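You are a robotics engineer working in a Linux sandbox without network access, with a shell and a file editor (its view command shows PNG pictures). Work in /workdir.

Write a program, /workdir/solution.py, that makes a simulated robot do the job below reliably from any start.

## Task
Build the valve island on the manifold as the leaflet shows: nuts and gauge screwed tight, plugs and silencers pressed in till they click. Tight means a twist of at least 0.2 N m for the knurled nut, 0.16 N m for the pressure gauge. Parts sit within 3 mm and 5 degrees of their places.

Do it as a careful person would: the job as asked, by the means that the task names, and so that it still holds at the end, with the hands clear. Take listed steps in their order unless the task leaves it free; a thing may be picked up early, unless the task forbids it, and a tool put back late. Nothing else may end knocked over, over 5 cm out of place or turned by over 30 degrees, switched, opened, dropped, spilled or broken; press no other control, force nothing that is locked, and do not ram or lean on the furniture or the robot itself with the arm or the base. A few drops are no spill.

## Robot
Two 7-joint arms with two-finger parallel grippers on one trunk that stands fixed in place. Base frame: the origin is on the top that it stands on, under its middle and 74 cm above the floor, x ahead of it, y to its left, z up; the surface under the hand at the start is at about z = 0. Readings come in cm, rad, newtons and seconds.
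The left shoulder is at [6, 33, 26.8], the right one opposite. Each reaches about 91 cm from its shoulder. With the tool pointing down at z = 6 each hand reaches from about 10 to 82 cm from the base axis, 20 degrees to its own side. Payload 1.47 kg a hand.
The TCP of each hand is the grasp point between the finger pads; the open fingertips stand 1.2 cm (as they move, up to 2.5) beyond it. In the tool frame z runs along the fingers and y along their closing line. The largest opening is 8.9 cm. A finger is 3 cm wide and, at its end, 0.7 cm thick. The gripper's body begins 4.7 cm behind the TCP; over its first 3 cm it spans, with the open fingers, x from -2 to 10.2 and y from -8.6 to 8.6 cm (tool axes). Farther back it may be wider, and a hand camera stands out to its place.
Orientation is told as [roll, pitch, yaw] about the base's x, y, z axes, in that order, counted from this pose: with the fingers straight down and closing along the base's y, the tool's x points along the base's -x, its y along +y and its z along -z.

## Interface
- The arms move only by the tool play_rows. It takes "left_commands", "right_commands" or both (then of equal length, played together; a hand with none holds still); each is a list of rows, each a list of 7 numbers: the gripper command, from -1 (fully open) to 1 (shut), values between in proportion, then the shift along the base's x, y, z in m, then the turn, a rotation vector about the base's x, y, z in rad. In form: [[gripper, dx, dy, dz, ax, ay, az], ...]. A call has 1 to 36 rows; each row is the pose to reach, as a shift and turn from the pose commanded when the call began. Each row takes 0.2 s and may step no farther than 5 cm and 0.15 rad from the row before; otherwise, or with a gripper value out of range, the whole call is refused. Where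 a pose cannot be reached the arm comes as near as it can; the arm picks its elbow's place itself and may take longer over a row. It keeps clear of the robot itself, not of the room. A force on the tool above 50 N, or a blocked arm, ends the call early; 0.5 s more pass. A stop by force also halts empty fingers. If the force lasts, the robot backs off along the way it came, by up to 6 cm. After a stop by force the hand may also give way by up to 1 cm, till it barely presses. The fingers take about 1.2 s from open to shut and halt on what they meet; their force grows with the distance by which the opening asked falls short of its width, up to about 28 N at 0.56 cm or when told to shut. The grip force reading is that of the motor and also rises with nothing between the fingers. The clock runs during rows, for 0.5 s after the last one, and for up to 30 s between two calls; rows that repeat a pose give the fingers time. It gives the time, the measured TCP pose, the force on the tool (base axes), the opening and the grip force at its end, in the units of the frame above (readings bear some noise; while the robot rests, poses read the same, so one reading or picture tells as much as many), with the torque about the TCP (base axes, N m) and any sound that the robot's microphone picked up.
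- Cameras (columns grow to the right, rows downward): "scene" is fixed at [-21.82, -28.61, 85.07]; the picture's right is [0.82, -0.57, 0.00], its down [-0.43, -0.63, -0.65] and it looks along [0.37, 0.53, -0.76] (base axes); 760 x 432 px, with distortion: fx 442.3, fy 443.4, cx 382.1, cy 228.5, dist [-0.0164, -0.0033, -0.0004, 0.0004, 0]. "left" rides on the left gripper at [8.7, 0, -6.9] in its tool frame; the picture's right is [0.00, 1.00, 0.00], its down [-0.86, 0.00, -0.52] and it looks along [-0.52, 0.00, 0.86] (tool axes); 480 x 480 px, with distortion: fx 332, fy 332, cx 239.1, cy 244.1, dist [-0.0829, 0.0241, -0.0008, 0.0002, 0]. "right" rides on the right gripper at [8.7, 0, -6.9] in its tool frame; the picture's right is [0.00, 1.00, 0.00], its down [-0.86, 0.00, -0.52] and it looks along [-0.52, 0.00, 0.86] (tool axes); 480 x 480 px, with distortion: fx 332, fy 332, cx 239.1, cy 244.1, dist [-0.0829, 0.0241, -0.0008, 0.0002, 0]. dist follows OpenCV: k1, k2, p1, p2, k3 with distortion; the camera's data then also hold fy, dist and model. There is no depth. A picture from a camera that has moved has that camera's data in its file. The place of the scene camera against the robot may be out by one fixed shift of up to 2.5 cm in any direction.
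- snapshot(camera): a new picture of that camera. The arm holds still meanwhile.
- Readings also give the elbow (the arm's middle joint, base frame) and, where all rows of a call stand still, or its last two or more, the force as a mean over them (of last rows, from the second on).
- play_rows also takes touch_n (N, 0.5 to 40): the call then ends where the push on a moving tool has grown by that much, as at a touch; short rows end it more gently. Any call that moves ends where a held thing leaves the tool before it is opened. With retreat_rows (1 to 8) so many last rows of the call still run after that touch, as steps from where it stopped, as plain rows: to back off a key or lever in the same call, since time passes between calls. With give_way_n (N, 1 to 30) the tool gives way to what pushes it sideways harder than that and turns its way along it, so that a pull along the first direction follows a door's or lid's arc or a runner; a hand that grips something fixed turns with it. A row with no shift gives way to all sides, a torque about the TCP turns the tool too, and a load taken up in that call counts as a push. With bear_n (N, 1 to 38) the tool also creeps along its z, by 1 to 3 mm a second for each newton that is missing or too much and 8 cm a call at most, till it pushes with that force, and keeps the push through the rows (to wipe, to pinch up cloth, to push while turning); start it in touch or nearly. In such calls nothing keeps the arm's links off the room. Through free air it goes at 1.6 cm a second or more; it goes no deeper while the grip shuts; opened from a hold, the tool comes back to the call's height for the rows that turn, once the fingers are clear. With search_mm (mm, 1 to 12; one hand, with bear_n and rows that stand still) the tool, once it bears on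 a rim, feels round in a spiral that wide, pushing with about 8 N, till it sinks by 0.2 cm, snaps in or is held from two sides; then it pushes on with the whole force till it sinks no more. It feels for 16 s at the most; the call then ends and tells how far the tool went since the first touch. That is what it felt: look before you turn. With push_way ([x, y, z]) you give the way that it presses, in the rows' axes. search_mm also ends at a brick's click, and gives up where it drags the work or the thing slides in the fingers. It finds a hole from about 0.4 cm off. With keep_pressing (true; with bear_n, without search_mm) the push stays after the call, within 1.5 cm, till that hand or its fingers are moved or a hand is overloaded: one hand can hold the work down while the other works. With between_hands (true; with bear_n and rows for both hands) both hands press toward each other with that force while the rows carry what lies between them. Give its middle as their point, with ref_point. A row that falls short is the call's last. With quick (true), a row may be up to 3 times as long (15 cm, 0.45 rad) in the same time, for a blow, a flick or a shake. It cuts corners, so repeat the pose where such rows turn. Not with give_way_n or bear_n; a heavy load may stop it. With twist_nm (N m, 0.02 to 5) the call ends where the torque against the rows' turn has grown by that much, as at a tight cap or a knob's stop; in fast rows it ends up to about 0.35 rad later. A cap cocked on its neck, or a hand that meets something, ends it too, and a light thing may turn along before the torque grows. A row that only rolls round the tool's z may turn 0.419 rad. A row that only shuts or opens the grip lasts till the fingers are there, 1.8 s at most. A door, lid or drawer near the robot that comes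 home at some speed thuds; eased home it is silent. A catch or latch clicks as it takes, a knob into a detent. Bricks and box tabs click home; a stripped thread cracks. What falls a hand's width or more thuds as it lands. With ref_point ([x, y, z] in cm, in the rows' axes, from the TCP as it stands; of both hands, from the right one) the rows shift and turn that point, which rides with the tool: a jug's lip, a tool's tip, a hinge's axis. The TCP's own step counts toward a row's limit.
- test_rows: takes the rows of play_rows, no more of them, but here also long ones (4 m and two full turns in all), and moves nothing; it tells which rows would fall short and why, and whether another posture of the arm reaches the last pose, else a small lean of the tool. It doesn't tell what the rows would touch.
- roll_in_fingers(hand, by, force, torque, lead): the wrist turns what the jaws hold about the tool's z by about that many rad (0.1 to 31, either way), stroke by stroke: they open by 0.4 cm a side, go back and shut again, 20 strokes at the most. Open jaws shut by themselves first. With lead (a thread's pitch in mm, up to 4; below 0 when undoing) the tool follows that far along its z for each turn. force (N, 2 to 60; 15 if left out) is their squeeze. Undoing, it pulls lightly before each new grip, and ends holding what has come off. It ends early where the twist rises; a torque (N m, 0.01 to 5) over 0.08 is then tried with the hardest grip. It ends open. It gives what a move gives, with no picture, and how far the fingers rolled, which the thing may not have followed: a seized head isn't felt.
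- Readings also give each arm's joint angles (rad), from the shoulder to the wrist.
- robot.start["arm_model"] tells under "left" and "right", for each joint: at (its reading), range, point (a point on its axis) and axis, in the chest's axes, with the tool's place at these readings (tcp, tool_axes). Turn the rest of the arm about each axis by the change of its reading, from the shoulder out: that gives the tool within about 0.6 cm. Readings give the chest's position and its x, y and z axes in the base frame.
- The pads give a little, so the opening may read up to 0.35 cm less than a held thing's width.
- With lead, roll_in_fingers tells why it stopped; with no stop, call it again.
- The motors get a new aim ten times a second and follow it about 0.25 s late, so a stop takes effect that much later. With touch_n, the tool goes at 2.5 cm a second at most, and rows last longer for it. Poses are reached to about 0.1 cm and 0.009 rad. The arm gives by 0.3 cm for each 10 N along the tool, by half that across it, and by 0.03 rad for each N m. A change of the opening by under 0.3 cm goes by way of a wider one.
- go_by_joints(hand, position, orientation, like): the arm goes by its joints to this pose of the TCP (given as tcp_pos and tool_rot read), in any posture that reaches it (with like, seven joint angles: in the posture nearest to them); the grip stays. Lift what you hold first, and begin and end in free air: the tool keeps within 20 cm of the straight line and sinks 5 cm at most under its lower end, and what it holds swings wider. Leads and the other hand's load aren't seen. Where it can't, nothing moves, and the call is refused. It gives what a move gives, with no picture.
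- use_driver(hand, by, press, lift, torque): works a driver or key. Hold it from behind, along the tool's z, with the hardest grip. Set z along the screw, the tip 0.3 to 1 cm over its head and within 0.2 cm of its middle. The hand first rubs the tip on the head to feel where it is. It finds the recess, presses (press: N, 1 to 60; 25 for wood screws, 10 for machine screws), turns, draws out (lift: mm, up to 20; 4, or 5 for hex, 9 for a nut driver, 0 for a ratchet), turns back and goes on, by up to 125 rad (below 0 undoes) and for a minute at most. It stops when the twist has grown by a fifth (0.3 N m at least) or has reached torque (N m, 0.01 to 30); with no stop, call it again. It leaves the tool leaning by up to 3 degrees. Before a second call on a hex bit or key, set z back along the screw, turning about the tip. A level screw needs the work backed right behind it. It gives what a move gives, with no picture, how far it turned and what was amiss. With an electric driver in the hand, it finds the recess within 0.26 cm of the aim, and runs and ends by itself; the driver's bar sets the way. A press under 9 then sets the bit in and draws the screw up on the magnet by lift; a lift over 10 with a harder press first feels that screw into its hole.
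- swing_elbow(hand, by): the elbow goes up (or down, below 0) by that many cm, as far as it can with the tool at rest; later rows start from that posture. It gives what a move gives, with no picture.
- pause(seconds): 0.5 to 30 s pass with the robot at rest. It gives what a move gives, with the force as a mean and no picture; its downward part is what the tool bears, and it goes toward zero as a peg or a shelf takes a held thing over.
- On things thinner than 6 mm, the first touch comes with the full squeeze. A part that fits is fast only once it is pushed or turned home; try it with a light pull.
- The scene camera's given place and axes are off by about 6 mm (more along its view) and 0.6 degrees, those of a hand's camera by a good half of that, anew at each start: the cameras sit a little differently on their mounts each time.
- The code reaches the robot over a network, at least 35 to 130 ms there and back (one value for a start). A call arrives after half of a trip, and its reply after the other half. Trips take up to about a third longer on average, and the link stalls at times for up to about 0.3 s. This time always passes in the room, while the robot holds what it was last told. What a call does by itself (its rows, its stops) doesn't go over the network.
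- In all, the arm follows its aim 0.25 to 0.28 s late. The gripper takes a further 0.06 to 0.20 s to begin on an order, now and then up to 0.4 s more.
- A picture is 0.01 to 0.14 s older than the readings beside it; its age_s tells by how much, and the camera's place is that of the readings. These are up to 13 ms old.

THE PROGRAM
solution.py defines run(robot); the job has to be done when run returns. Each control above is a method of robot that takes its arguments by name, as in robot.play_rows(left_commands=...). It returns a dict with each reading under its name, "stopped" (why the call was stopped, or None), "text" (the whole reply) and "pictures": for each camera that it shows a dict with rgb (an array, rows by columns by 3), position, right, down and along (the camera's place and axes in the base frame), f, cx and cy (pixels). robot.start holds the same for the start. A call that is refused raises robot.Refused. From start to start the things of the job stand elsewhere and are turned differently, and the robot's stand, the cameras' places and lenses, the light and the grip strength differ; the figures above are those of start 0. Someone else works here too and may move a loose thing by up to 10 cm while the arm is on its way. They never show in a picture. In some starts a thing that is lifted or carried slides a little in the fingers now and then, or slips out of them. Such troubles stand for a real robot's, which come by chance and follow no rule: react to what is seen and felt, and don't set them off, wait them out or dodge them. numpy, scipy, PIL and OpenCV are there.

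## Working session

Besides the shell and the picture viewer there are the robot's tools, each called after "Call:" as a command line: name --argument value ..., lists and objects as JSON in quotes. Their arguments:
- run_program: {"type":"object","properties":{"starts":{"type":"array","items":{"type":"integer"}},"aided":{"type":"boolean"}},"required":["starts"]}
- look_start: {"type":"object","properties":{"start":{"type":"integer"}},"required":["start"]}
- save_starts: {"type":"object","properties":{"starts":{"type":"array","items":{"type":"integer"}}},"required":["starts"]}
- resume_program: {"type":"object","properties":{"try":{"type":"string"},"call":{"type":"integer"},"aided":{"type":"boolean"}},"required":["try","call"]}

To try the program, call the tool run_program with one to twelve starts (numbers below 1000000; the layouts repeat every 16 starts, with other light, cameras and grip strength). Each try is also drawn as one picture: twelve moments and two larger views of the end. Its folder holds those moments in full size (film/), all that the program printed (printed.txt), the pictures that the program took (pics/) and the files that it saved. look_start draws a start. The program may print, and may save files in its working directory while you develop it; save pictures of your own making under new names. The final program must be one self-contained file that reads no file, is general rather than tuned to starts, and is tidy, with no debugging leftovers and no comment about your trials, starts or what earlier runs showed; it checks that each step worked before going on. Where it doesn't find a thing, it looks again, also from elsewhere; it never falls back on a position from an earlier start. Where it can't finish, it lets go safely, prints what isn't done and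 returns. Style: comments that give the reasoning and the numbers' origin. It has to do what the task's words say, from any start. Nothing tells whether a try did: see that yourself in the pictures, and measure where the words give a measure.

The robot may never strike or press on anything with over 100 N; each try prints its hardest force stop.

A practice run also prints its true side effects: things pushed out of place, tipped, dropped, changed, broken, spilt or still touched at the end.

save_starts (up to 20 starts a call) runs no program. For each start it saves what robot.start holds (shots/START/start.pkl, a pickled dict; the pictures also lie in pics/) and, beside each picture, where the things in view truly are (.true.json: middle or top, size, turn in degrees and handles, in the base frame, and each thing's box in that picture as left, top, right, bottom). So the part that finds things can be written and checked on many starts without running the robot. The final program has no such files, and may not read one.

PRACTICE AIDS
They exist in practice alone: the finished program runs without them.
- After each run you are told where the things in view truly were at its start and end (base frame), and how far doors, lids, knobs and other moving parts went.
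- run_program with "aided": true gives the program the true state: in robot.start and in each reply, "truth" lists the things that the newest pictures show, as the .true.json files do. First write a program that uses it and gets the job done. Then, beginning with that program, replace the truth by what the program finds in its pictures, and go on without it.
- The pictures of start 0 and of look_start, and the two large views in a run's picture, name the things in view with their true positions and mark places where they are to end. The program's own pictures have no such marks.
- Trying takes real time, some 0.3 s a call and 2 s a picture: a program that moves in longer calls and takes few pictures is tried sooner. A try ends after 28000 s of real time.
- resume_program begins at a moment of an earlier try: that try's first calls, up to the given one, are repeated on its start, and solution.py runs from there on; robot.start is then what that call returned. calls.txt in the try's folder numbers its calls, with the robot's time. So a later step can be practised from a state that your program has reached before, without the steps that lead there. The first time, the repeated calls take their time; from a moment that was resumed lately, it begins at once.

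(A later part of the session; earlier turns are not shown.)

Call:
run_program --starts '[138,139,140,141,142,143,144,145,146,147]' --aided false

```text
start 138: the program ran to its end; ended at 1501 s after 766 calls; force stops 0; side effects: none; picture: runs/030_start138/film.png
truly, at the start (base frame, cm): blue lift valve middle [20.0, 32.1, 1.8], turned 85.0 degrees; black coil middle [6.7, 9.2, 1.4], turned 101.0 degrees; gold stroke valve middle [44.3, 55.3, 1.8], turned 67.0 degrees; black coil middle [24.8, 60.5, 1.4], turned 2.0 degrees; gold stroke valve middle [7.4, 53.1, 1.8], turned 152.0 degrees; black coil middle [39.6, 42.8, 1.4], turned 76.0 degrees; blue lift valve middle [10.5, 24.5, 1.8], turned -76.0 degrees; black coil middle [30.8, 36.3, 1.4], turned 173.0 degrees; knurled nut middle [29.6, -22.0, 2.8], turned -88.0 degrees; grey plug middle [9.0, -19.4, 1.8], turned 94.0 degrees; knurled nut middle [21.0, -22.3, 2.8], turned -87.0 degrees; grey plug middle [9.0, -8.7, 1.6], turned 93.0 degrees; knurled nut middle [21.5, -30.5, 2.8], turned -54.0 degrees; grey plug middle [40.1, -29.5, 1.6], turned 135.0 degrees; knurled nut middle [26.1, -35.5, 2.8], turned -79.0 degrees; grey plug middle [30.6, -45.8, 1.6], turned 36.0 degrees
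truly, at the end (base frame, cm): blue lift valve middle [20.8, -4.4, 4.6], turned -90.0 degrees; black coil middle [21.2, 6.9, 7.2], turned -92.0 degrees; gold stroke valve middle [20.8, 6.8, 4.6], turned -90.0 degrees; black coil middle [21.2, 1.2, 7.2], turned -90.0 degrees; gold stroke valve middle [20.8, 1.2, 4.6], turned -90.0 degrees; black coil middle [21.2, -4.4, 7.2], turned -90.0 degrees; blue lift valve middle [20.8, 12.4, 4.6], turned -90.0 degrees; black coil middle [21.2, 12.5, 7.2], turned -92.0 degrees; knurled nut middle [23.4, 1.2, 9.4], turned -114.0 degrees; grey plug middle [18.2, -4.4, 9.4], turned -91.0 degrees; grey plug middle [18.3, 1.2, 9.4], turned -90.0 degrees; knurled nut middle [23.4, 6.8, 9.4], turned -44.0 degrees; grey plug middle [18.3, 12.6, 9.4], turned -90.0 degrees; knurled nut middle [23.4, -4.4, 9.4], turned -144.0 degrees; grey plug middle [18.3, 7.0, 9.4], turned -90.0 degrees; pressure gauge middle [21.0, -11.0, 3.7], turned -157.0 degrees
The valve island is built.

start 139: the program ran to its end; ended at 1420 s after 709 calls; force stops 0; side effects: none; picture: runs/030_start139/film.png
truly, at the start (base frame, cm): blue lift valve middle [36.3, 17.7, 1.8], turned -169.0 degrees; black coil middle [27.5, 11.5, 1.4], turned 68.0 degrees; gold stroke valve middle [38.7, -5.1, 1.8], turned -127.0 degrees; black coil middle [40.2, -15.6, 1.4], turned 79.0 degrees; gold stroke valve middle [13.9, 23.1, 1.8], turned -139.0 degrees; black coil middle [49.8, 21.7, 1.4], turned 64.0 degrees; blue lift valve middle [34.4, 30.1, 1.8], turned -124.0 degrees; black coil middle [15.8, 13.3, 1.4], turned 30.0 degrees; knurled nut middle [35.8, -44.4, 2.8], turned -93.0 degrees; knurled nut middle [29.0, -46.8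, 2.8], turned -69.0 degrees; grey plug middle [43.0, -50.0, 1.6], turned 84.0 degrees; knurled nut middle [32.4, -52.5, 2.8], turned -81.0 degrees; grey plug middle [45.9, -57.2, 1.6], turned 121.0 degrees; knurled nut middle [24.4, -57.1, 2.8], turned -105.0 degrees; grey plug middle [16.9, -49.7, 1.6], turned -21.0 degrees; white silencer middle [42.9, -39.1, 2.3], turned -125.0 degrees
truly, at the end (base frame, cm): blue lift valve middle [25.8, -7.6, 4.6], turned -90.0 degrees; black coil middle [26.2, -18.8, 7.2], turned -90.0 degrees; gold stroke valve middle [25.8, -13.2, 4.6], turned -90.0 degrees; black coil middle [26.2, -13.2, 7.2], turned -90.0 degrees; gold stroke valve middle [25.8, -18.8, 4.6], turned -90.0 degrees; black coil middle [26.2, -24.4, 7.2], turned -90.0 degrees; blue lift valve middle [25.7, -24.4, 4.6], turned -90.0 degrees; black coil middle [26.2, -7.6, 7.2], turned -90.0 degrees; knurled nut middle [28.4, -18.8, 9.4], turned -41.0 degrees; grey plug middle [23.3, -18.7, 9.4], turned -90.0 degrees; knurled nut middle [28.4, -24.4, 9.4], turned -87.0 degrees; grey plug middle [23.3, -7.6, 9.4], turned -90.0 degrees; knurled nut middle [28.4, -13.2, 9.4], turned -81.0 degrees; grey plug middle [23.3, -13.2, 9.4], turned -90.0 degrees; knurled nut middle [28.4, -7.6, 9.4], turned -82.0 degrees; grey plug middle [23.3, -24.4, 9.4], turned -90.0 degrees
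The valve island is built.

start 140: the program ran to its end; ended at 1287 s after 669 calls; force stops 0; side effects: none; picture: runs/030_start140/film.png
truly, at the start (base frame, cm): blue lift valve middle [12.8, 2.0, 1.8], turned 77.0 degrees; black coil middle [33.7, 10.4, 1.4], turned 56.0 degrees; gold stroke valve middle [25.0, 18.6, 1.8], turned 7.0 degrees; black coil middle [6.4, 15.8, 1.4], turned 57.0 degrees; gold stroke valve middle [40.7, 6.8, 1.8], turned 2.0 degrees; black coil middle [23.7, 36.6, 1.4], turned -79.0 degrees; blue lift valve middle [41.4, 27.0, 1.8], turned 9.0 degrees; black coil middle [46.1, 35.8, 1.4], turned -80.0 degrees; knurled nut middle [36.0, -39.2, 2.8], turned -91.0 degrees; grey plug middle [37.7, -58.1, 1.6], turned -133.0 degrees; knurled nut middle [27.2, -41.1, 2.8], turned -102.0 degrees; grey plug middle [21.1, -60.9, 1.6], turned 89.0 degrees; knurled nut middle [27.2, -46.5, 2.8], turned -69.0 degrees; grey plug middle [42.1, -50.9, 1.1], turned 128.0 degrees; knurled nut middle [33.6, -51.7, 2.8], turned -109.0 degrees; grey plug middle [34.3, -26.5, 1.6], turned -25.0 degrees
truly, at the end (base frame, cm): blue lift valve middle [25.8, -2.6, 4.6], turned -91.0 degrees; black coil middle [26.2, -8.2, 7.2], turned -90.0 degrees; gold stroke valve middle [25.8, -8.2, 4.6], turned -90.0 degrees; black coil middle [26.2, -19.4, 7.2], turned -90.0 degrees; gold stroke valve middle [25.8, -13.8, 4.6], turned -90.0 degrees; black coil middle [26.2, -13.8, 7.2], turned -90.0 degrees; blue lift valve middle [25.7, -19.4, 4.6], turned -90.0 degrees; black coil middle [26.2, -2.6, 7.2], turned -90.0 degrees; knurled nut middle [28.4, -2.6, 9.4], turned -42.0 degrees; grey plug middle [23.3, -2.6, 9.4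], turned -90.0 degrees; knurled nut middle [28.4, -19.4, 9.4], turned -103.0 degrees; grey plug middle [23.3, -13.8, 9.4], turned -90.0 degrees; knurled nut middle [28.4, -13.8, 9.4], turned -16.0 degrees; grey plug middle [23.2, -19.5, 9.4], turned -90.0 degrees; knurled nut middle [28.4, -8.2, 9.4], turned -43.0 degrees; grey plug middle [23.3, -8.2, 9.4], turned -90.0 degrees
The valve island is built.

start 141: the program ran to its end; ended at 1292 s after 661 calls; force stops 0; side effects: none; picture: runs/030_start141/film.png
truly, at the start (base frame, cm): blue lift valve middle [56.7, 72.1, 1.8], turned 139.0 degrees; black coil middle [47.1, 23.3, 1.4], turned -161.0 degrees; gold stroke valve middle [45.1, 45.6, 1.8], turned -1.0 degrees; black coil middle [19.4, 30.3, 1.4], turned 166.0 degrees; gold stroke valve middle [34.4, 54.0, 1.8], turned 169.0 degrees; black coil middle [19.8, 47.1, 1.4], turned -81.0 degrees; blue lift valve middle [16.5, 68.3, 1.8], turned -34.0 degrees; black coil middle [42.3, 67.1, 1.4], turned 46.0 degrees; knurled nut middle [37.3, -2.1, 2.8], turned -81.0 degrees; grey plug middle [46.8, -3.7, 1.6], turned -112.0 degrees; knurled nut middle [28.2, -5.0, 2.8], turned -92.0 degrees; grey plug middle [24.8, -23.0, 1.6], turned -60.0 degrees; knurled nut middle [38.4, -10.5, 2.8], turned -100.0 degrees; grey plug middle [22.3, -12.9, 1.6], turned -67.0 degrees; knurled nut middle [31.2, -10.4, 2.8], turned -55.0 degrees; grey plug middle [18.1, -0.7, 1.6], turned -93.0 degrees
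truly, at the end (base frame, cm): blue lift valve middle [30.8, 15.6, 4.6], turned -90.0 degrees; black coil middle [31.2, 26.8, 7.2], turned -90.0 degrees; gold stroke valve middle [30.8, 26.8, 4.6], turned -90.0 degrees; black coil middle [31.2, 15.6, 7.2], turned -90.0 degrees; gold stroke valve middle [30.8, 21.2, 4.6], turned -90.0 degrees; black coil middle [31.2, 32.4, 7.2], turned -90.0 degrees; blue lift valve middle [30.7, 32.4, 4.6], turned -90.0 degrees; black coil middle [31.2, 21.2, 7.2], turned -90.0 degrees; knurled nut middle [33.4, 32.4, 9.4], turned -61.0 degrees; grey plug middle [28.2, 32.4, 9.4], turned -90.0 degrees; knurled nut middle [33.4, 15.6, 9.4], turned -85.0 degrees; grey plug middle [28.2, 21.2, 9.4], turned -90.0 degrees; knurled nut middle [33.4, 26.8, 9.4], turned -76.0 degrees; grey plug middle [28.2, 26.7, 9.4], turned -90.0 degrees; knurled nut middle [33.4, 21.2, 9.4], turned -31.0 degrees; grey plug middle [28.3, 15.6, 9.4], turned -90.0 degrees
The valve island is built.

start 142: the program ran to its end; ended at 1915 s after 911 calls; force stops 0; side effects: none; picture: runs/030_start142/film.png
truly, at the start (base frame, cm): blue lift valve middle [20.3, 29.5, 1.8], turned 89.0 degrees; black coil middle [46.3, 34.4, 1.4], turned -31.0 degrees; gold stroke valve middle [18.0, 66.6, 1.8], turned 178.0 degrees; black coil middle [47.1, 58.0, 1.4], turned -86.0 degrees; gold stroke valve middle [31.4, 63.1, 1.8], turned -98.0 degrees; black coil middle [6.5, 46.7, 1.4], turned -159.0 degrees; blue lift valve middle [31.9, 52.6, 1.8], turned 107.0 degrees; black coil middle [43.7, 72.4, 1.4], turned -103.0 degrees; knurled nut middle [28.0, -6.3, 2.8], turned -85.0 degrees; grey plug middle [21.1, 23.7, 1.6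], turned 146.0 degrees; knurled nut middle [39.3, -8.7, 2.8], turned -97.0 degrees; grey plug middle [21.8, 9.6, 1.6], turned -140.0 degrees; knurled nut middle [38.8, -13.4, 2.8], turned -83.0 degrees; grey plug middle [45.2, 4.7, 1.1], turned 109.0 degrees; knurled nut middle [32.5, -12.2, 2.8], turned -111.0 degrees; grey plug middle [48.9, -5.7, 1.6], turned 27.0 degrees
truly, at the end (base frame, cm): blue lift valve middle [30.8, 32.4, 4.6], turned -90.0 degrees; black coil middle [31.2, 21.2, 7.2], turned -90.0 degrees; gold stroke valve middle [30.8, 21.2, 4.6], turned -90.0 degrees; black coil middle [31.2, 32.4, 7.2], turned -90.0 degrees; gold stroke valve middle [30.7, 26.8, 4.6], turned -90.0 degrees; black coil middle [31.2, 15.6, 7.2], turned -90.0 degrees; blue lift valve middle [30.7, 15.6, 4.6], turned -89.0 degrees; black coil middle [31.2, 26.8, 7.2], turned -90.0 degrees; knurled nut middle [33.4, 21.2, 9.4], turned -78.0 degrees; grey plug middle [28.3, 26.8, 9.4], turned -91.0 degrees; knurled nut middle [33.4, 32.4, 9.4], turned -86.0 degrees; grey plug middle [28.3, 21.2, 9.4], turned -90.0 degrees; knurled nut middle [33.4, 15.6, 9.4], turned -76.0 degrees; grey plug middle [28.3, 15.6, 9.4], turned -92.0 degrees; knurled nut middle [33.4, 26.8, 9.4], turned -124.0 degrees; grey plug middle [28.3, 32.4, 9.4], turned -90.0 degrees
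Stopped, gave up on the gauge: the hand was stopped on its way to the gauge. Not done: gauge.

start 143: the program ran to its end; ended at 1924 s after 982 calls; force stops 0; side effects: none; picture: runs/030_start143/film.png
truly, at the start (base frame, cm): blue lift valve middle [13.7, -8.6, 1.8], turned -129.0 degrees; black coil middle [47.9, 5.6, 1.4], turned 40.0 degrees; gold stroke valve middle [20.3, 16.0, 1.8], turned -97.0 degrees; black coil middle [52.5, 17.2, 1.4], turned 8.0 degrees; gold stroke valve middle [43.9, 31.1, 1.8], turned 163.0 degrees; black coil middle [36.3, 17.9, 1.4], turned -161.0 degrees; black coil middle [16.4, 3.2, 1.4], turned 35.0 degrees; knurled nut middle [24.5, -50.4, 2.8], turned -85.0 degrees; grey plug middle [18.8, -34.4, 1.6], turned -25.0 degrees; knurled nut middle [33.8, -49.0, 2.8], turned -111.0 degrees; grey plug middle [33.7, -29.2, 1.6], turned -162.0 degrees; knurled nut middle [34.8, -57.3, 2.8], turned -81.0 degrees; grey plug middle [40.4, -32.2, 1.6], turned 55.0 degrees; knurled nut middle [24.3, -55.9, 2.8], turned -80.0 degrees; grey plug middle [45.7, -58.6, 1.6], turned -83.0 degrees; white silencer middle [5.7, -56.4, 2.3], turned 60.0 degrees
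truly, at the end (base frame, cm): blue lift valve middle [25.8, -12.6, 4.6], turned -90.0 degrees; black coil middle [26.2, -18.2, 7.2], turned -91.0 degrees; gold stroke valve middle [25.7, -23.8, 4.6], turned -90.0 degrees; black coil middle [26.2, -29.4, 7.2], turned -90.0 degrees; gold stroke valve middle [25.7, -18.2, 4.6], turned -90.0 degrees; black coil middle [26.2, -23.8, 7.2], turned -90.0 degrees; blue lift valve middle [25.8, -29.4, 4.6], turned -90.0 degrees; black coil middle [26.2, -12.6, 7.2], turned -90.0 degrees; knurled nut middle [28.4, -29.4, 9.4], turned -43.0 degrees; grey plug middle [23.2, -12.6, 9.4], turned -90.0 degrees; knurled nut middle [28.4, -23.8, 9.4], turned -90.0 degrees; grey plug middle [23.3, -29.5, 9.5], turned -90.0 degrees; knurled nut middle [28.4, -18.2, 9.4], turned -12.0 degrees; grey plug middle [23.3, -23.8, 9.4], turned -90.0 degrees; knurled nut middle [28.4, -12.6, 9.4], turned 4.0 degrees; grey plug middle [23.2, -18.1, 9.4], turned -90.0 degrees
The valve island is built.

start 144: the program ran to its end; ended at 1490 s after 751 calls; force stops 0; side effects: none; picture: runs/030_start144/film.png
truly, at the start (base frame, cm): blue lift valve middle [34.8, 36.2, 1.8], turned -104.0 degrees; black coil middle [31.1, 46.7, 1.4], turned 67.0 degrees; gold stroke valve middle [33.1, 24.6, 1.8], turned -4.0 degrees; black coil middle [15.7, 49.9, 1.4], turned -26.0 degrees; black coil middle [40.6, 49.0, 1.4], turned -51.0 degrees; black coil middle [28.0, 65.0, 1.4], turned 53.0 degrees; knurled nut middle [26.2, -1.6, 2.8], turned -75.0 degrees; grey plug middle [8.9, 8.0, 1.6], turned -60.0 degrees; knurled nut middle [19.1, -5.4, 2.8], turned -67.0 degrees; grey plug middle [10.8, -18.4, 1.6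], turned 100.0 degrees; knurled nut middle [21.7, -10.3, 2.8], turned -104.0 degrees; grey plug middle [29.0, 11.6, 1.6], turned 61.0 degrees; knurled nut middle [28.4, -10.9, 2.8], turned -122.0 degrees; grey plug middle [40.9, -6.0, 1.6], turned 156.0 degrees; white silencer middle [48.5, -7.4, 2.3], turned 5.0 degrees; white silencer middle [28.8, 26.0, 2.3], turned 18.0 degrees
truly, at the end (base frame, cm): blue lift valve middle [20.7, 32.4, 4.6], turned -89.0 degrees; black coil middle [21.2, 15.6, 7.2], turned -89.0 degrees; gold stroke valve middle [20.7, 26.8, 4.6], turned -90.0 degrees; black coil middle [21.2, 26.8, 7.2], turned -90.0 degrees; gold stroke valve middle [20.7, 21.2, 4.6], turned -90.0 degrees; black coil middle [21.2, 32.4, 7.2], turned -90.0 degrees; blue lift valve middle [20.8, 15.6, 4.6], turned -90.0 degrees; black coil middle [21.2, 21.2, 7.2], turned -90.0 degrees; knurled nut middle [23.4, 32.4, 9.4], turned -72.0 degrees; grey plug middle [18.2, 32.4, 9.4], turned -89.0 degrees; knurled nut middle [23.4, 15.6, 9.4], turned -63.0 degrees; grey plug middle [18.3, 15.5, 9.4], turned -90.0 degrees; knurled nut middle [23.4, 21.2, 9.4], turned -95.0 degrees; grey plug middle [18.2, 21.2, 9.4], turned -90.0 degrees; knurled nut middle [23.4, 26.8, 9.4], turned -141.0 degrees; grey plug middle [18.2, 26.8, 9.4], turned -90.0 degrees
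The valve island is built.

start 145: the program ran to its end; ended at 1590 s after 807 calls; force stops 0; side effects: none; picture: runs/030_start145/film.png
truly, at the start (base frame, cm): blue lift valve middle [38.5, -16.0, 1.8], turned 159.0 degrees; black coil middle [35.6, 0.2, 1.4], turned -151.0 degrees; gold stroke valve middle [30.9, 23.5, 1.8], turned -88.0 degrees; black coil middle [42.1, 10.5, 1.4], turned -40.0 degrees; gold stroke valve middle [29.4, 32.8, 1.8], turned -37.0 degrees; black coil middle [49.3, 20.0, 1.4], turned 110.0 degrees; blue lift valve middle [8.8, -7.0, 1.8], turned 164.0 degrees; black coil middle [28.1, 11.4, 1.4], turned 107.0 degrees; knurled nut middle [35.7, -49.9, 2.8], turned -102.0 degrees; knurled nut middle [24.2, -53.5, 2.8], turned -100.0 degrees; grey plug middle [18.6, -15.3, 1.1], turned -168.0 degrees; knurled nut middle [29.6, -55.1, 2.8], turned -113.0 degrees; grey plug middle [38.6, -39.8, 1.6], turned -21.0 degrees; knurled nut middle [35.3, -55.6, 2.8], turned -81.0 degrees; grey plug middle [41.1, -63.2, 1.6], turned -97.0 degrees; white silencer middle [30.5, -42.6, 2.3], turned 178.0 degrees
truly, at the end (base frame, cm): blue lift valve middle [25.7, -12.6, 4.6], turned -90.0 degrees; black coil middle [26.2, -18.2, 7.2], turned -90.0 degrees; gold stroke valve middle [25.8, -23.8, 4.6], turned -90.0 degrees; black coil middle [26.2, -23.8, 7.2], turned -90.0 degrees; gold stroke valve middle [25.8, -18.2, 4.6], turned -90.0 degrees; black coil middle [26.2, -29.4, 7.2], turned -90.0 degrees; blue lift valve middle [25.8, -29.4, 4.6], turned -90.0 degrees; black coil middle [26.2, -12.6, 7.2], turned -90.0 degrees; knurled nut middle [28.4, -12.6, 9.4], turned -57.0 degrees; grey plug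 middle [23.2, -23.8, 9.4], turned -90.0 degrees; knurled nut middle [28.4, -23.8, 9.4], turned -52.0 degrees; grey plug middle [23.3, -29.5, 9.4], turned -90.0 degrees; knurled nut middle [28.4, -29.4, 9.4], turned -87.0 degrees; grey plug middle [23.2, -18.2, 9.4], turned -90.0 degrees; knurled nut middle [28.4, -18.2, 9.4], turned -30.0 degrees; grey plug middle [23.3, -12.6, 9.4], turned -90.0 degrees
The valve island is built.

start 146: the program ran to its end; ended at 1398 s after 709 calls; force stops 0; side effects: none; picture: runs/030_start146/film.png
truly, at the start (base frame, cm): blue lift valve middle [40.9, 2.6, 1.8], turned 91.0 degrees; black coil middle [11.7, -5.4, 1.4], turned -60.0 degrees; black coil middle [41.4, -17.7, 1.4], turned -89.0 degrees; gold stroke valve middle [4.6, 12.5, 1.8], turned -176.0 degrees; black coil middle [18.4, 24.7, 1.4], turned 133.0 degrees; blue lift valve middle [50.6, 8.5, 1.8], turned -2.0 degrees; black coil middle [30.3, 33.4, 1.4], turned -93.0 degrees; knurled nut middle [34.7, -49.4, 2.8], turned -95.0 degrees; grey plug middle [41.9, -48.4, 1.8], turned -21.0 degrees; knurled nut middle [28.3, -49.7, 2.8], turned -92.0 degrees; grey plug middle [13.3, -48.6, 1.6], turned 175.0 degrees; knurled nut middle [27.4, -57.4, 2.8], turned -56.0 degrees; grey plug middle [17.7, -68.9, 1.6], turned 85.0 degrees; knurled nut middle [23.2, -49.9, 2.8], turned -93.0 degrees; grey plug middle [40.9, -39.8, 1.6], turned 99.0 degrees; white silencer middle [19.0, -57.5, 2.3], turned -23.0 degrees
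truly, at the end (base frame, cm): blue lift valve middle [25.8, -29.4, 4.6], turned -90.0 degrees; black coil middle [26.2, -18.2, 7.2], turned -90.0 degrees; gold stroke valve middle [25.8, -18.2, 4.6], turned -90.0 degrees; black coil middle [26.2, -12.5, 7.2], turned -91.0 degrees; gold stroke valve middle [25.8, -23.8, 4.6], turned -90.0 degrees; black coil middle [26.2, -29.4, 7.2], turned -89.0 degrees; blue lift valve middle [25.8, -12.6, 4.6], turned -90.0 degrees; black coil middle [26.2, -23.8, 7.2], turned -90.0 degrees; knurled nut middle [28.4, -12.6, 9.4], turned -85.0 degrees; grey plug middle [23.3, -29.5, 9.4], turned -90.0 degrees; knurled nut middle [28.4, -23.8, 9.4], turned -47.0 degrees; grey plug middle [23.3, -23.8, 9.4], turned -90.0 degrees; knurled nut middle [28.4, -18.2, 9.4], turned 17.0 degrees; grey plug middle [23.3, -18.1, 9.4], turned -90.0 degrees; knurled nut middle [28.4, -29.4, 9.4], turned -45.0 degrees; grey plug middle [23.3, -12.5, 9.4], turned -90.0 degrees
The valve island is built.

start 147: the program ran to its end; ended at 1334 s after 686 calls; force stops 0; side effects: none; picture: runs/030_start147/film.png
truly, at the start (base frame, cm): blue lift valve middle [38.4, 54.1, 1.8], turned 23.0 degrees; black coil middle [17.4, 26.1, 1.4], turned -60.0 degrees; gold stroke valve middle [39.5, 37.5, 1.8], turned 25.0 degrees; black coil middle [36.7, 70.5, 1.4], turned -148.0 degrees; blue lift valve middle [49.0, 42.2, 1.8], turned -77.0 degrees; black coil middle [53.9, 58.6, 1.4], turned -119.0 degrees; knurled nut middle [37.0, -1.1, 2.8], turned -85.0 degrees; grey plug middle [48.5, -2.5, 1.6], turned -150.0 degrees; knurled nut middle [39.7, -9.8, 2.8], turned -73.0 degrees; grey plug middle [43.6,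 17.1, 1.6], turned -33.0 degrees; knurled nut middle [31.7, -3.9, 2.8], turned -105.0 degrees; grey plug middle [40.2, 11.0, 1.6], turned -82.0 degrees; knurled nut middle [34.6, -14.1, 2.8], turned -78.0 degrees; grey plug middle [23.0, -3.1, 1.6], turned 163.0 degrees; white silencer middle [22.1, 7.0, 2.3], turned 158.0 degrees; white silencer middle [7.4, 7.1, 2.3], turned 167.0 degrees
truly, at the end (base frame, cm): blue lift valve middle [30.7, 15.6, 4.6], turned -90.0 degrees; black coil middle [31.2, 21.2, 7.2], turned -90.0 degrees; gold stroke valve middle [30.8, 26.8, 4.6], turned -90.0 degrees; black coil middle [31.2, 15.5, 7.2], turned -88.0 degrees; gold stroke valve middle [30.8, 21.2, 4.6], turned -90.0 degrees; black coil middle [31.2, 32.4, 7.2], turned -90.0 degrees; blue lift valve middle [30.7, 32.4, 4.6], turned -90.0 degrees; black coil middle [31.2, 26.8, 7.2], turned -90.0 degrees; knurled nut middle [33.4, 21.2, 9.4], turned -91.0 degrees; grey plug middle [28.2, 21.2, 9.4], turned -90.0 degrees; knurled nut middle [33.4, 15.6, 9.4], turned -67.0 degrees; grey plug middle [28.2, 26.8, 9.4], turned -90.0 degrees; knurled nut middle [33.4, 26.8, 9.4], turned -77.0 degrees; grey plug middle [28.3, 32.4, 9.4], turned -90.0 degrees; knurled nut middle [33.4, 32.4, 9.4], turned -1.0 degrees; grey plug middle [28.2, 15.4, 9.5], turned -89.0 degrees
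The valve island is built.
```

```bash
cd /workdir && cmp solution.py dev/final_B.py && echo same; ls runs/030_start142 | head; cat runs/030_start142/printed.txt | tail -20; wc -l runs/030_start142/calls.txt; tail -230 runs/030_start142/calls.txt | cut -c1-220 | head -150
```

```text
same
calls.txt
film
film.png
pics
printed.txt
solution.py
Stopped, gave up on the gauge: the hand was stopped on its way to the gauge. Not done: gauge.
910 runs/030_start142/calls.txt
681 1415.5 s play_rows
682 1417.7 s play_rows
683 1419.5 s go_by_joints
684 1421.6 s play_rows
685 1422.6 s play_rows
686 1423.7 s play_rows
687 1424.8 s play_rows
688 1426.9 s play_rows
689 1428.0 s play_rows
690 1428.8 s play_rows
691 1430.2 s go_by_joints
692 1432.1 s play_rows
693 1434.4 s play_rows
694 1435.8 s play_rows
695 1436.7 s play_rows
696 1437.8 s play_rows
697 1439.9 s go_by_joints
698 1441.0 s play_rows
699 1443.3 s play_rows
700 1444.4 s play_rows
701 1445.3 s play_rows
702 1447.5 s play_rows
703 1450.2 s go_by_joints
704 1452.3 s play_rows
705 1453.4 s play_rows
706 1454.4 s play_rows
707 1456.5 s play_rows
708 1457.6 s play_rows
709 1458.4 s play_rows
710 1460.9 s go_by_joints
711 1462.8 s play_rows
712 1465.2 s play_rows
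713 1466.3 s play_rows
714 1471.0 s go_by_joints
715 1472.0 s play_rows
716 1474.4 s play_rows
717 1475.5 s play_rows
718 1476.4 s play_rows
719 1478.6 s play_rows
720 1481.5 s go_by_joints
721 1483.6 s play_rows
722 1484.7 s play_rows
723 1486.4 s play_rows
724 1488.2 s play_rows
725 1489.1 s play_rows
726 1491.7 s go_by_joints
727 1493.3 s go_by_joints
728 1496.4 s go_by_joints
729 1498.6 s play_rows
730 1499.9 s play_rows
731 1500.8 s play_rows
732 1501.9 s play_rows
733 1505.1 s go_by_joints
734 1506.7 s play_rows
735 1509.2 s play_rows
736 1510.4 s play_rows
737 1511.3 s play_rows
738 1513.5 s play_rows
739 1514.9 s go_by_joints
740 1517.0 s play_rows
741 1518.1 s play_rows
742 1519.1 s play_rows
743 1521.1 s play_rows
744 1522.1 s play_rows
745 1523.0 s play_rows
746 1525.0 s go_by_joints
747 1526.9 s play_rows
748 1529.4 s play_rows
749 1530.7 s play_rows
750 1531.7 s play_rows
751 1532.9 s play_rows
752 1534.0 s play_rows
753 1535.9 s play_rows
754 1536.1 s snapshot
755 1537.5 s play_rows
756 1538.6 s play_rows
757 1539.7 s play_rows
758 1541.0 s play_rows
759 1544.1 s play_rows
760 1545.6 s play_rows
761 1547.6 s play_rows
762 1551.3 s play_rows
763 1553.4 s play_rows
764 1556.7 s play_rows
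765 1558.8 s play_rows
766 1562.4 s play_rows
767 1564.5 s play_rows
768 1568.1 s play_rows
769 1570.2 s play_rows
770 1573.6 s play_rows
771 1575.7 s play_rows
772 1579.0 s play_rows
773 1581.1 s play_rows
774 1584.6 s play_rows
775 1586.7 s play_rows
776 1590.3 s play_rows
777 1592.4 s play_rows
778 1596.4 s play_rows
779 1598.5 s play_rows
780 1602.0 s play_rows
781 1604.1 s play_rows
782 1607.4 s play_rows
783 1609.5 s play_rows
784 1612.7 s play_rows
785 1614.8 s play_rows
786 1618.3 s play_rows
787 1620.3 s play_rows
788 1624.2 s play_rows
789 1626.3 s play_rows
790 1629.7 s play_rows
791 1631.8 s play_rows
792 1635.5 s play_rows
793 1637.5 s play_rows
794 1641.1 s play_rows
795 1643.2 s play_rows
796 1647.0 s play_rows
797 1649.1 s play_rows
798 1652.4 s play_rows
799 1654.4 s play_rows
800 1658.0 s play_rows
801 1660.1 s play_rows
802 1663.8 s play_rows
803 1665.8 s play_rows
804 1669.4 s play_rows
805 1671.5 s play_rows
806 1674.8 s play_rows
807 1677.0 s play_rows
808 1680.9 s play_rows
809 1683.0 s play_rows
810 1686.5 s play_rows
811 1688.6 s play_rows
812 1692.5 s play_rows
813 1694.6 s play_rows
814 1698.2 s play_rows
815 1700.2 s play_rows
816 1704.2 s play_rows
817 1706.3 s play_rows
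818 1709.8 s play_rows
819 1712.0 s play_rows
820 1716.0 s play_rows
821 1718.1 s play_rows
822 1721.6 s play_rows
823 1723.6 s play_rows
824 1727.0 s play_rows
825 1729.1 s play_rows
826 1732.7 s play_rows
827 1734.7 s play_rows
828 1738.2 s play_rows
829 1740.3 s play_rows
830 1743.6 s play_rows
```

View /workdir/runs/030_start142/film.png

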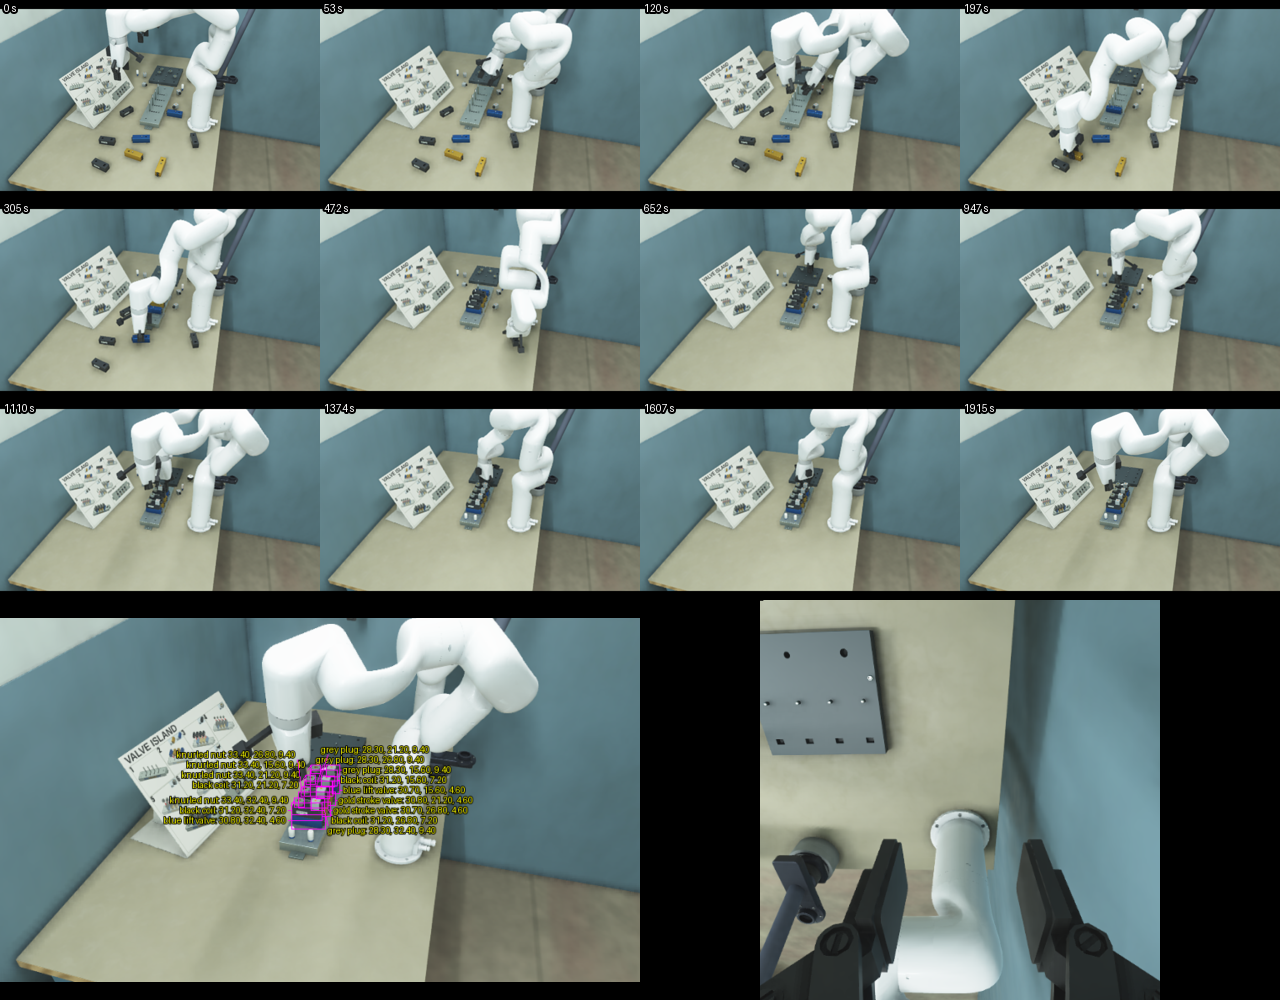

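```bash
cd /workdir && tail -82 runs/030_start142/calls.txt | cut -c1-120 | paste - - - ; sed -n 590,682p runs/030_start142/calls.txt | paste - - - ; ls runs/030_start142/pics | grep png | tail -30 | paste - - - - -; ls runs/030_start142/film
```

```text
829 1740.3 s play_rows	830 1743.6 s play_rows	831 1745.7 s play_rows
832 1749.0 s play_rows	833 1751.1 s play_rows	834 1755.2 s play_rows
835 1757.2 s play_rows	836 1760.7 s play_rows	837 1762.7 s play_rows
838 1766.3 s play_rows	839 1768.4 s play_rows	840 1772.3 s play_rows
841 1774.4 s play_rows	842 1778.4 s play_rows	843 1780.5 s play_rows
844 1784.1 s play_rows	845 1786.2 s play_rows	846 1789.6 s play_rows
847 1791.7 s play_rows	848 1795.2 s play_rows	849 1797.3 s play_rows
850 1800.9 s play_rows	851 1803.0 s play_rows	852 1806.6 s play_rows
853 1808.7 s play_rows	854 1812.1 s play_rows	855 1814.2 s play_rows
856 1817.6 s play_rows	857 1819.7 s play_rows	858 1823.2 s play_rows
859 1825.3 s play_rows	860 1829.1 s play_rows	861 1831.2 s play_rows
862 1834.7 s play_rows	863 1836.8 s play_rows	864 1838.1 s play_rows
865 1839.4 s play_rows	866 1840.2 s play_rows	867 1842.4 s play_rows
868 1845.3 s go_by_joints	869 1847.3 s play_rows	870 1848.4 s play_rows
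871 1850.9 s play_rows	872 1851.9 s play_rows	873 1852.8 s play_rows
874 1854.8 s go_by_joints	875 1856.6 s play_rows	876 1859.1 s play_rows
877 1861.0 s play_rows	878 1861.9 s play_rows	879 1863.0 s play_rows
880 1864.5 s go_by_joints	881 1866.1 s play_rows	882 1868.8 s play_rows
883 1869.9 s play_rows	884 1870.8 s play_rows	885 1872.9 s play_rows
886 1874.8 s go_by_joints	887 1876.9 s play_rows	888 1878.0 s play_rows
889 1879.1 s play_rows	890 1881.0 s play_rows	891 1882.1 s play_rows
892 1882.9 s play_rows	893 1885.8 s go_by_joints	894 1887.6 s play_rows
895 1890.1 s play_rows	896 1891.2 s play_rows	897 1892.4 s play_rows
898 1893.5 s play_rows	899 1895.1 s play_rows	900 1897.0 s play_rows
901 1899.0 s play_rows	902 1900.1 s play_rows	903 1901.4 s play_rows
904 1904.1 s go_by_joints	905 1906.9 s go_by_joints	906 1908.8 s play_rows
907 1911.3 s play_rows	908 1912.4 s play_rows	909 1913.2 s play_rows
910 1915.3 s go_by_joints		
590 1256.8 s play_rows	591 1258.6 s go_by_joints	592 1260.3 s play_rows
593 1260.4 s snapshot	594 1261.9 s play_rows	595 1265.4 s play_rows
596 1267.1 s play_rows	597 1268.8 s play_rows	598 1268.9 s snapshot
599 1270.0 s play_rows	600 1271.2 s play_rows	601 1273.6 s go_by_joints
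602 1275.3 s go_by_joints	603 1275.5 s snapshot	604 1278.5 s play_rows
605 1279.6 s play_rows	606 1280.7 s play_rows	607 1281.8 s play_rows
608 1284.6 s play_rows	609 1287.2 s play_rows	610 1288.9 s play_rows
611 1290.0 s play_rows	612 1291.1 s play_rows	613 1291.2 s snapshot
614 1294.9 s go_by_joints	615 1296.6 s go_by_joints	616 1297.9 s play_rows
617 1298.0 s snapshot	618 1299.6 s play_rows	619 1303.1 s play_rows
620 1304.7 s play_rows	621 1306.2 s play_rows	622 1306.3 s snapshot
623 1307.5 s play_rows	624 1308.9 s play_rows	625 1311.6 s go_by_joints
626 1311.7 s snapshot	627 1314.7 s play_rows	628 1315.8 s play_rows
629 1316.8 s play_rows	630 1319.2 s play_rows	631 1321.6 s play_rows
632 1323.1 s play_rows	633 1324.2 s play_rows	634 1325.2 s play_rows
635 1325.4 s snapshot	636 1327.0 s go_by_joints	637 1329.6 s go_by_joints
638 1331.3 s play_rows	639 1331.5 s snapshot	640 1333.0 s play_rows
641 1336.5 s play_rows	642 1338.2 s play_rows	643 1339.2 s play_rows
644 1341.4 s play_rows	645 1341.5 s snapshot	646 1342.6 s play_rows
647 1343.9 s play_rows	648 1345.5 s go_by_joints	649 1345.7 s snapshot
650 1348.2 s play_rows	651 1350.3 s play_rows	652 1368.0 s play_rows
653 1369.9 s play_rows	654 1370.9 s play_rows	655 1372.6 s play_rows
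656 1373.7 s play_rows	657 1374.9 s play_rows	658 1377.5 s go_by_joints
659 1378.6 s play_rows	660 1380.9 s play_rows	661 1382.0 s play_rows
662 1382.9 s play_rows	663 1385.1 s play_rows	664 1387.0 s go_by_joints
665 1389.0 s play_rows	666 1391.3 s play_rows	667 1392.3 s play_rows
668 1393.2 s play_rows	669 1394.6 s go_by_joints	670 1396.5 s play_rows
671 1398.8 s play_rows	672 1400.1 s play_rows	673 1401.0 s play_rows
674 1402.1 s play_rows	675 1404.8 s go_by_joints	676 1407.0 s go_by_joints
677 1409.9 s go_by_joints	678 1411.4 s play_rows	679 1413.6 s play_rows
680 1414.7 s play_rows	681 1415.5 s play_rows	682 1417.7 s play_rows
533_right.png	539_right.png	543_right.png	550_right.png	553_right.png
558_right.png	562_right.png	565_right.png	573_right.png	578_left.png
585_left.png	589_left.png	596_left.png	600_left.png	605_left.png
617_left.png	622_left.png	630_left.png	648_left.png	653_left.png
658_left.png	668_left.png	672_left.png	678_left.png	682_left.png
691_left.png	695_left.png	701_left.png	705_left.png	813_left.png
00_0s.png
01_53s.png
02_120s.png
03_197s.png
04_305s.png
05_472s.png
06_652s.png
07_947s.png
08_1110s.png
09_1374s.png
10_1607s.png
11_1915s.png
```

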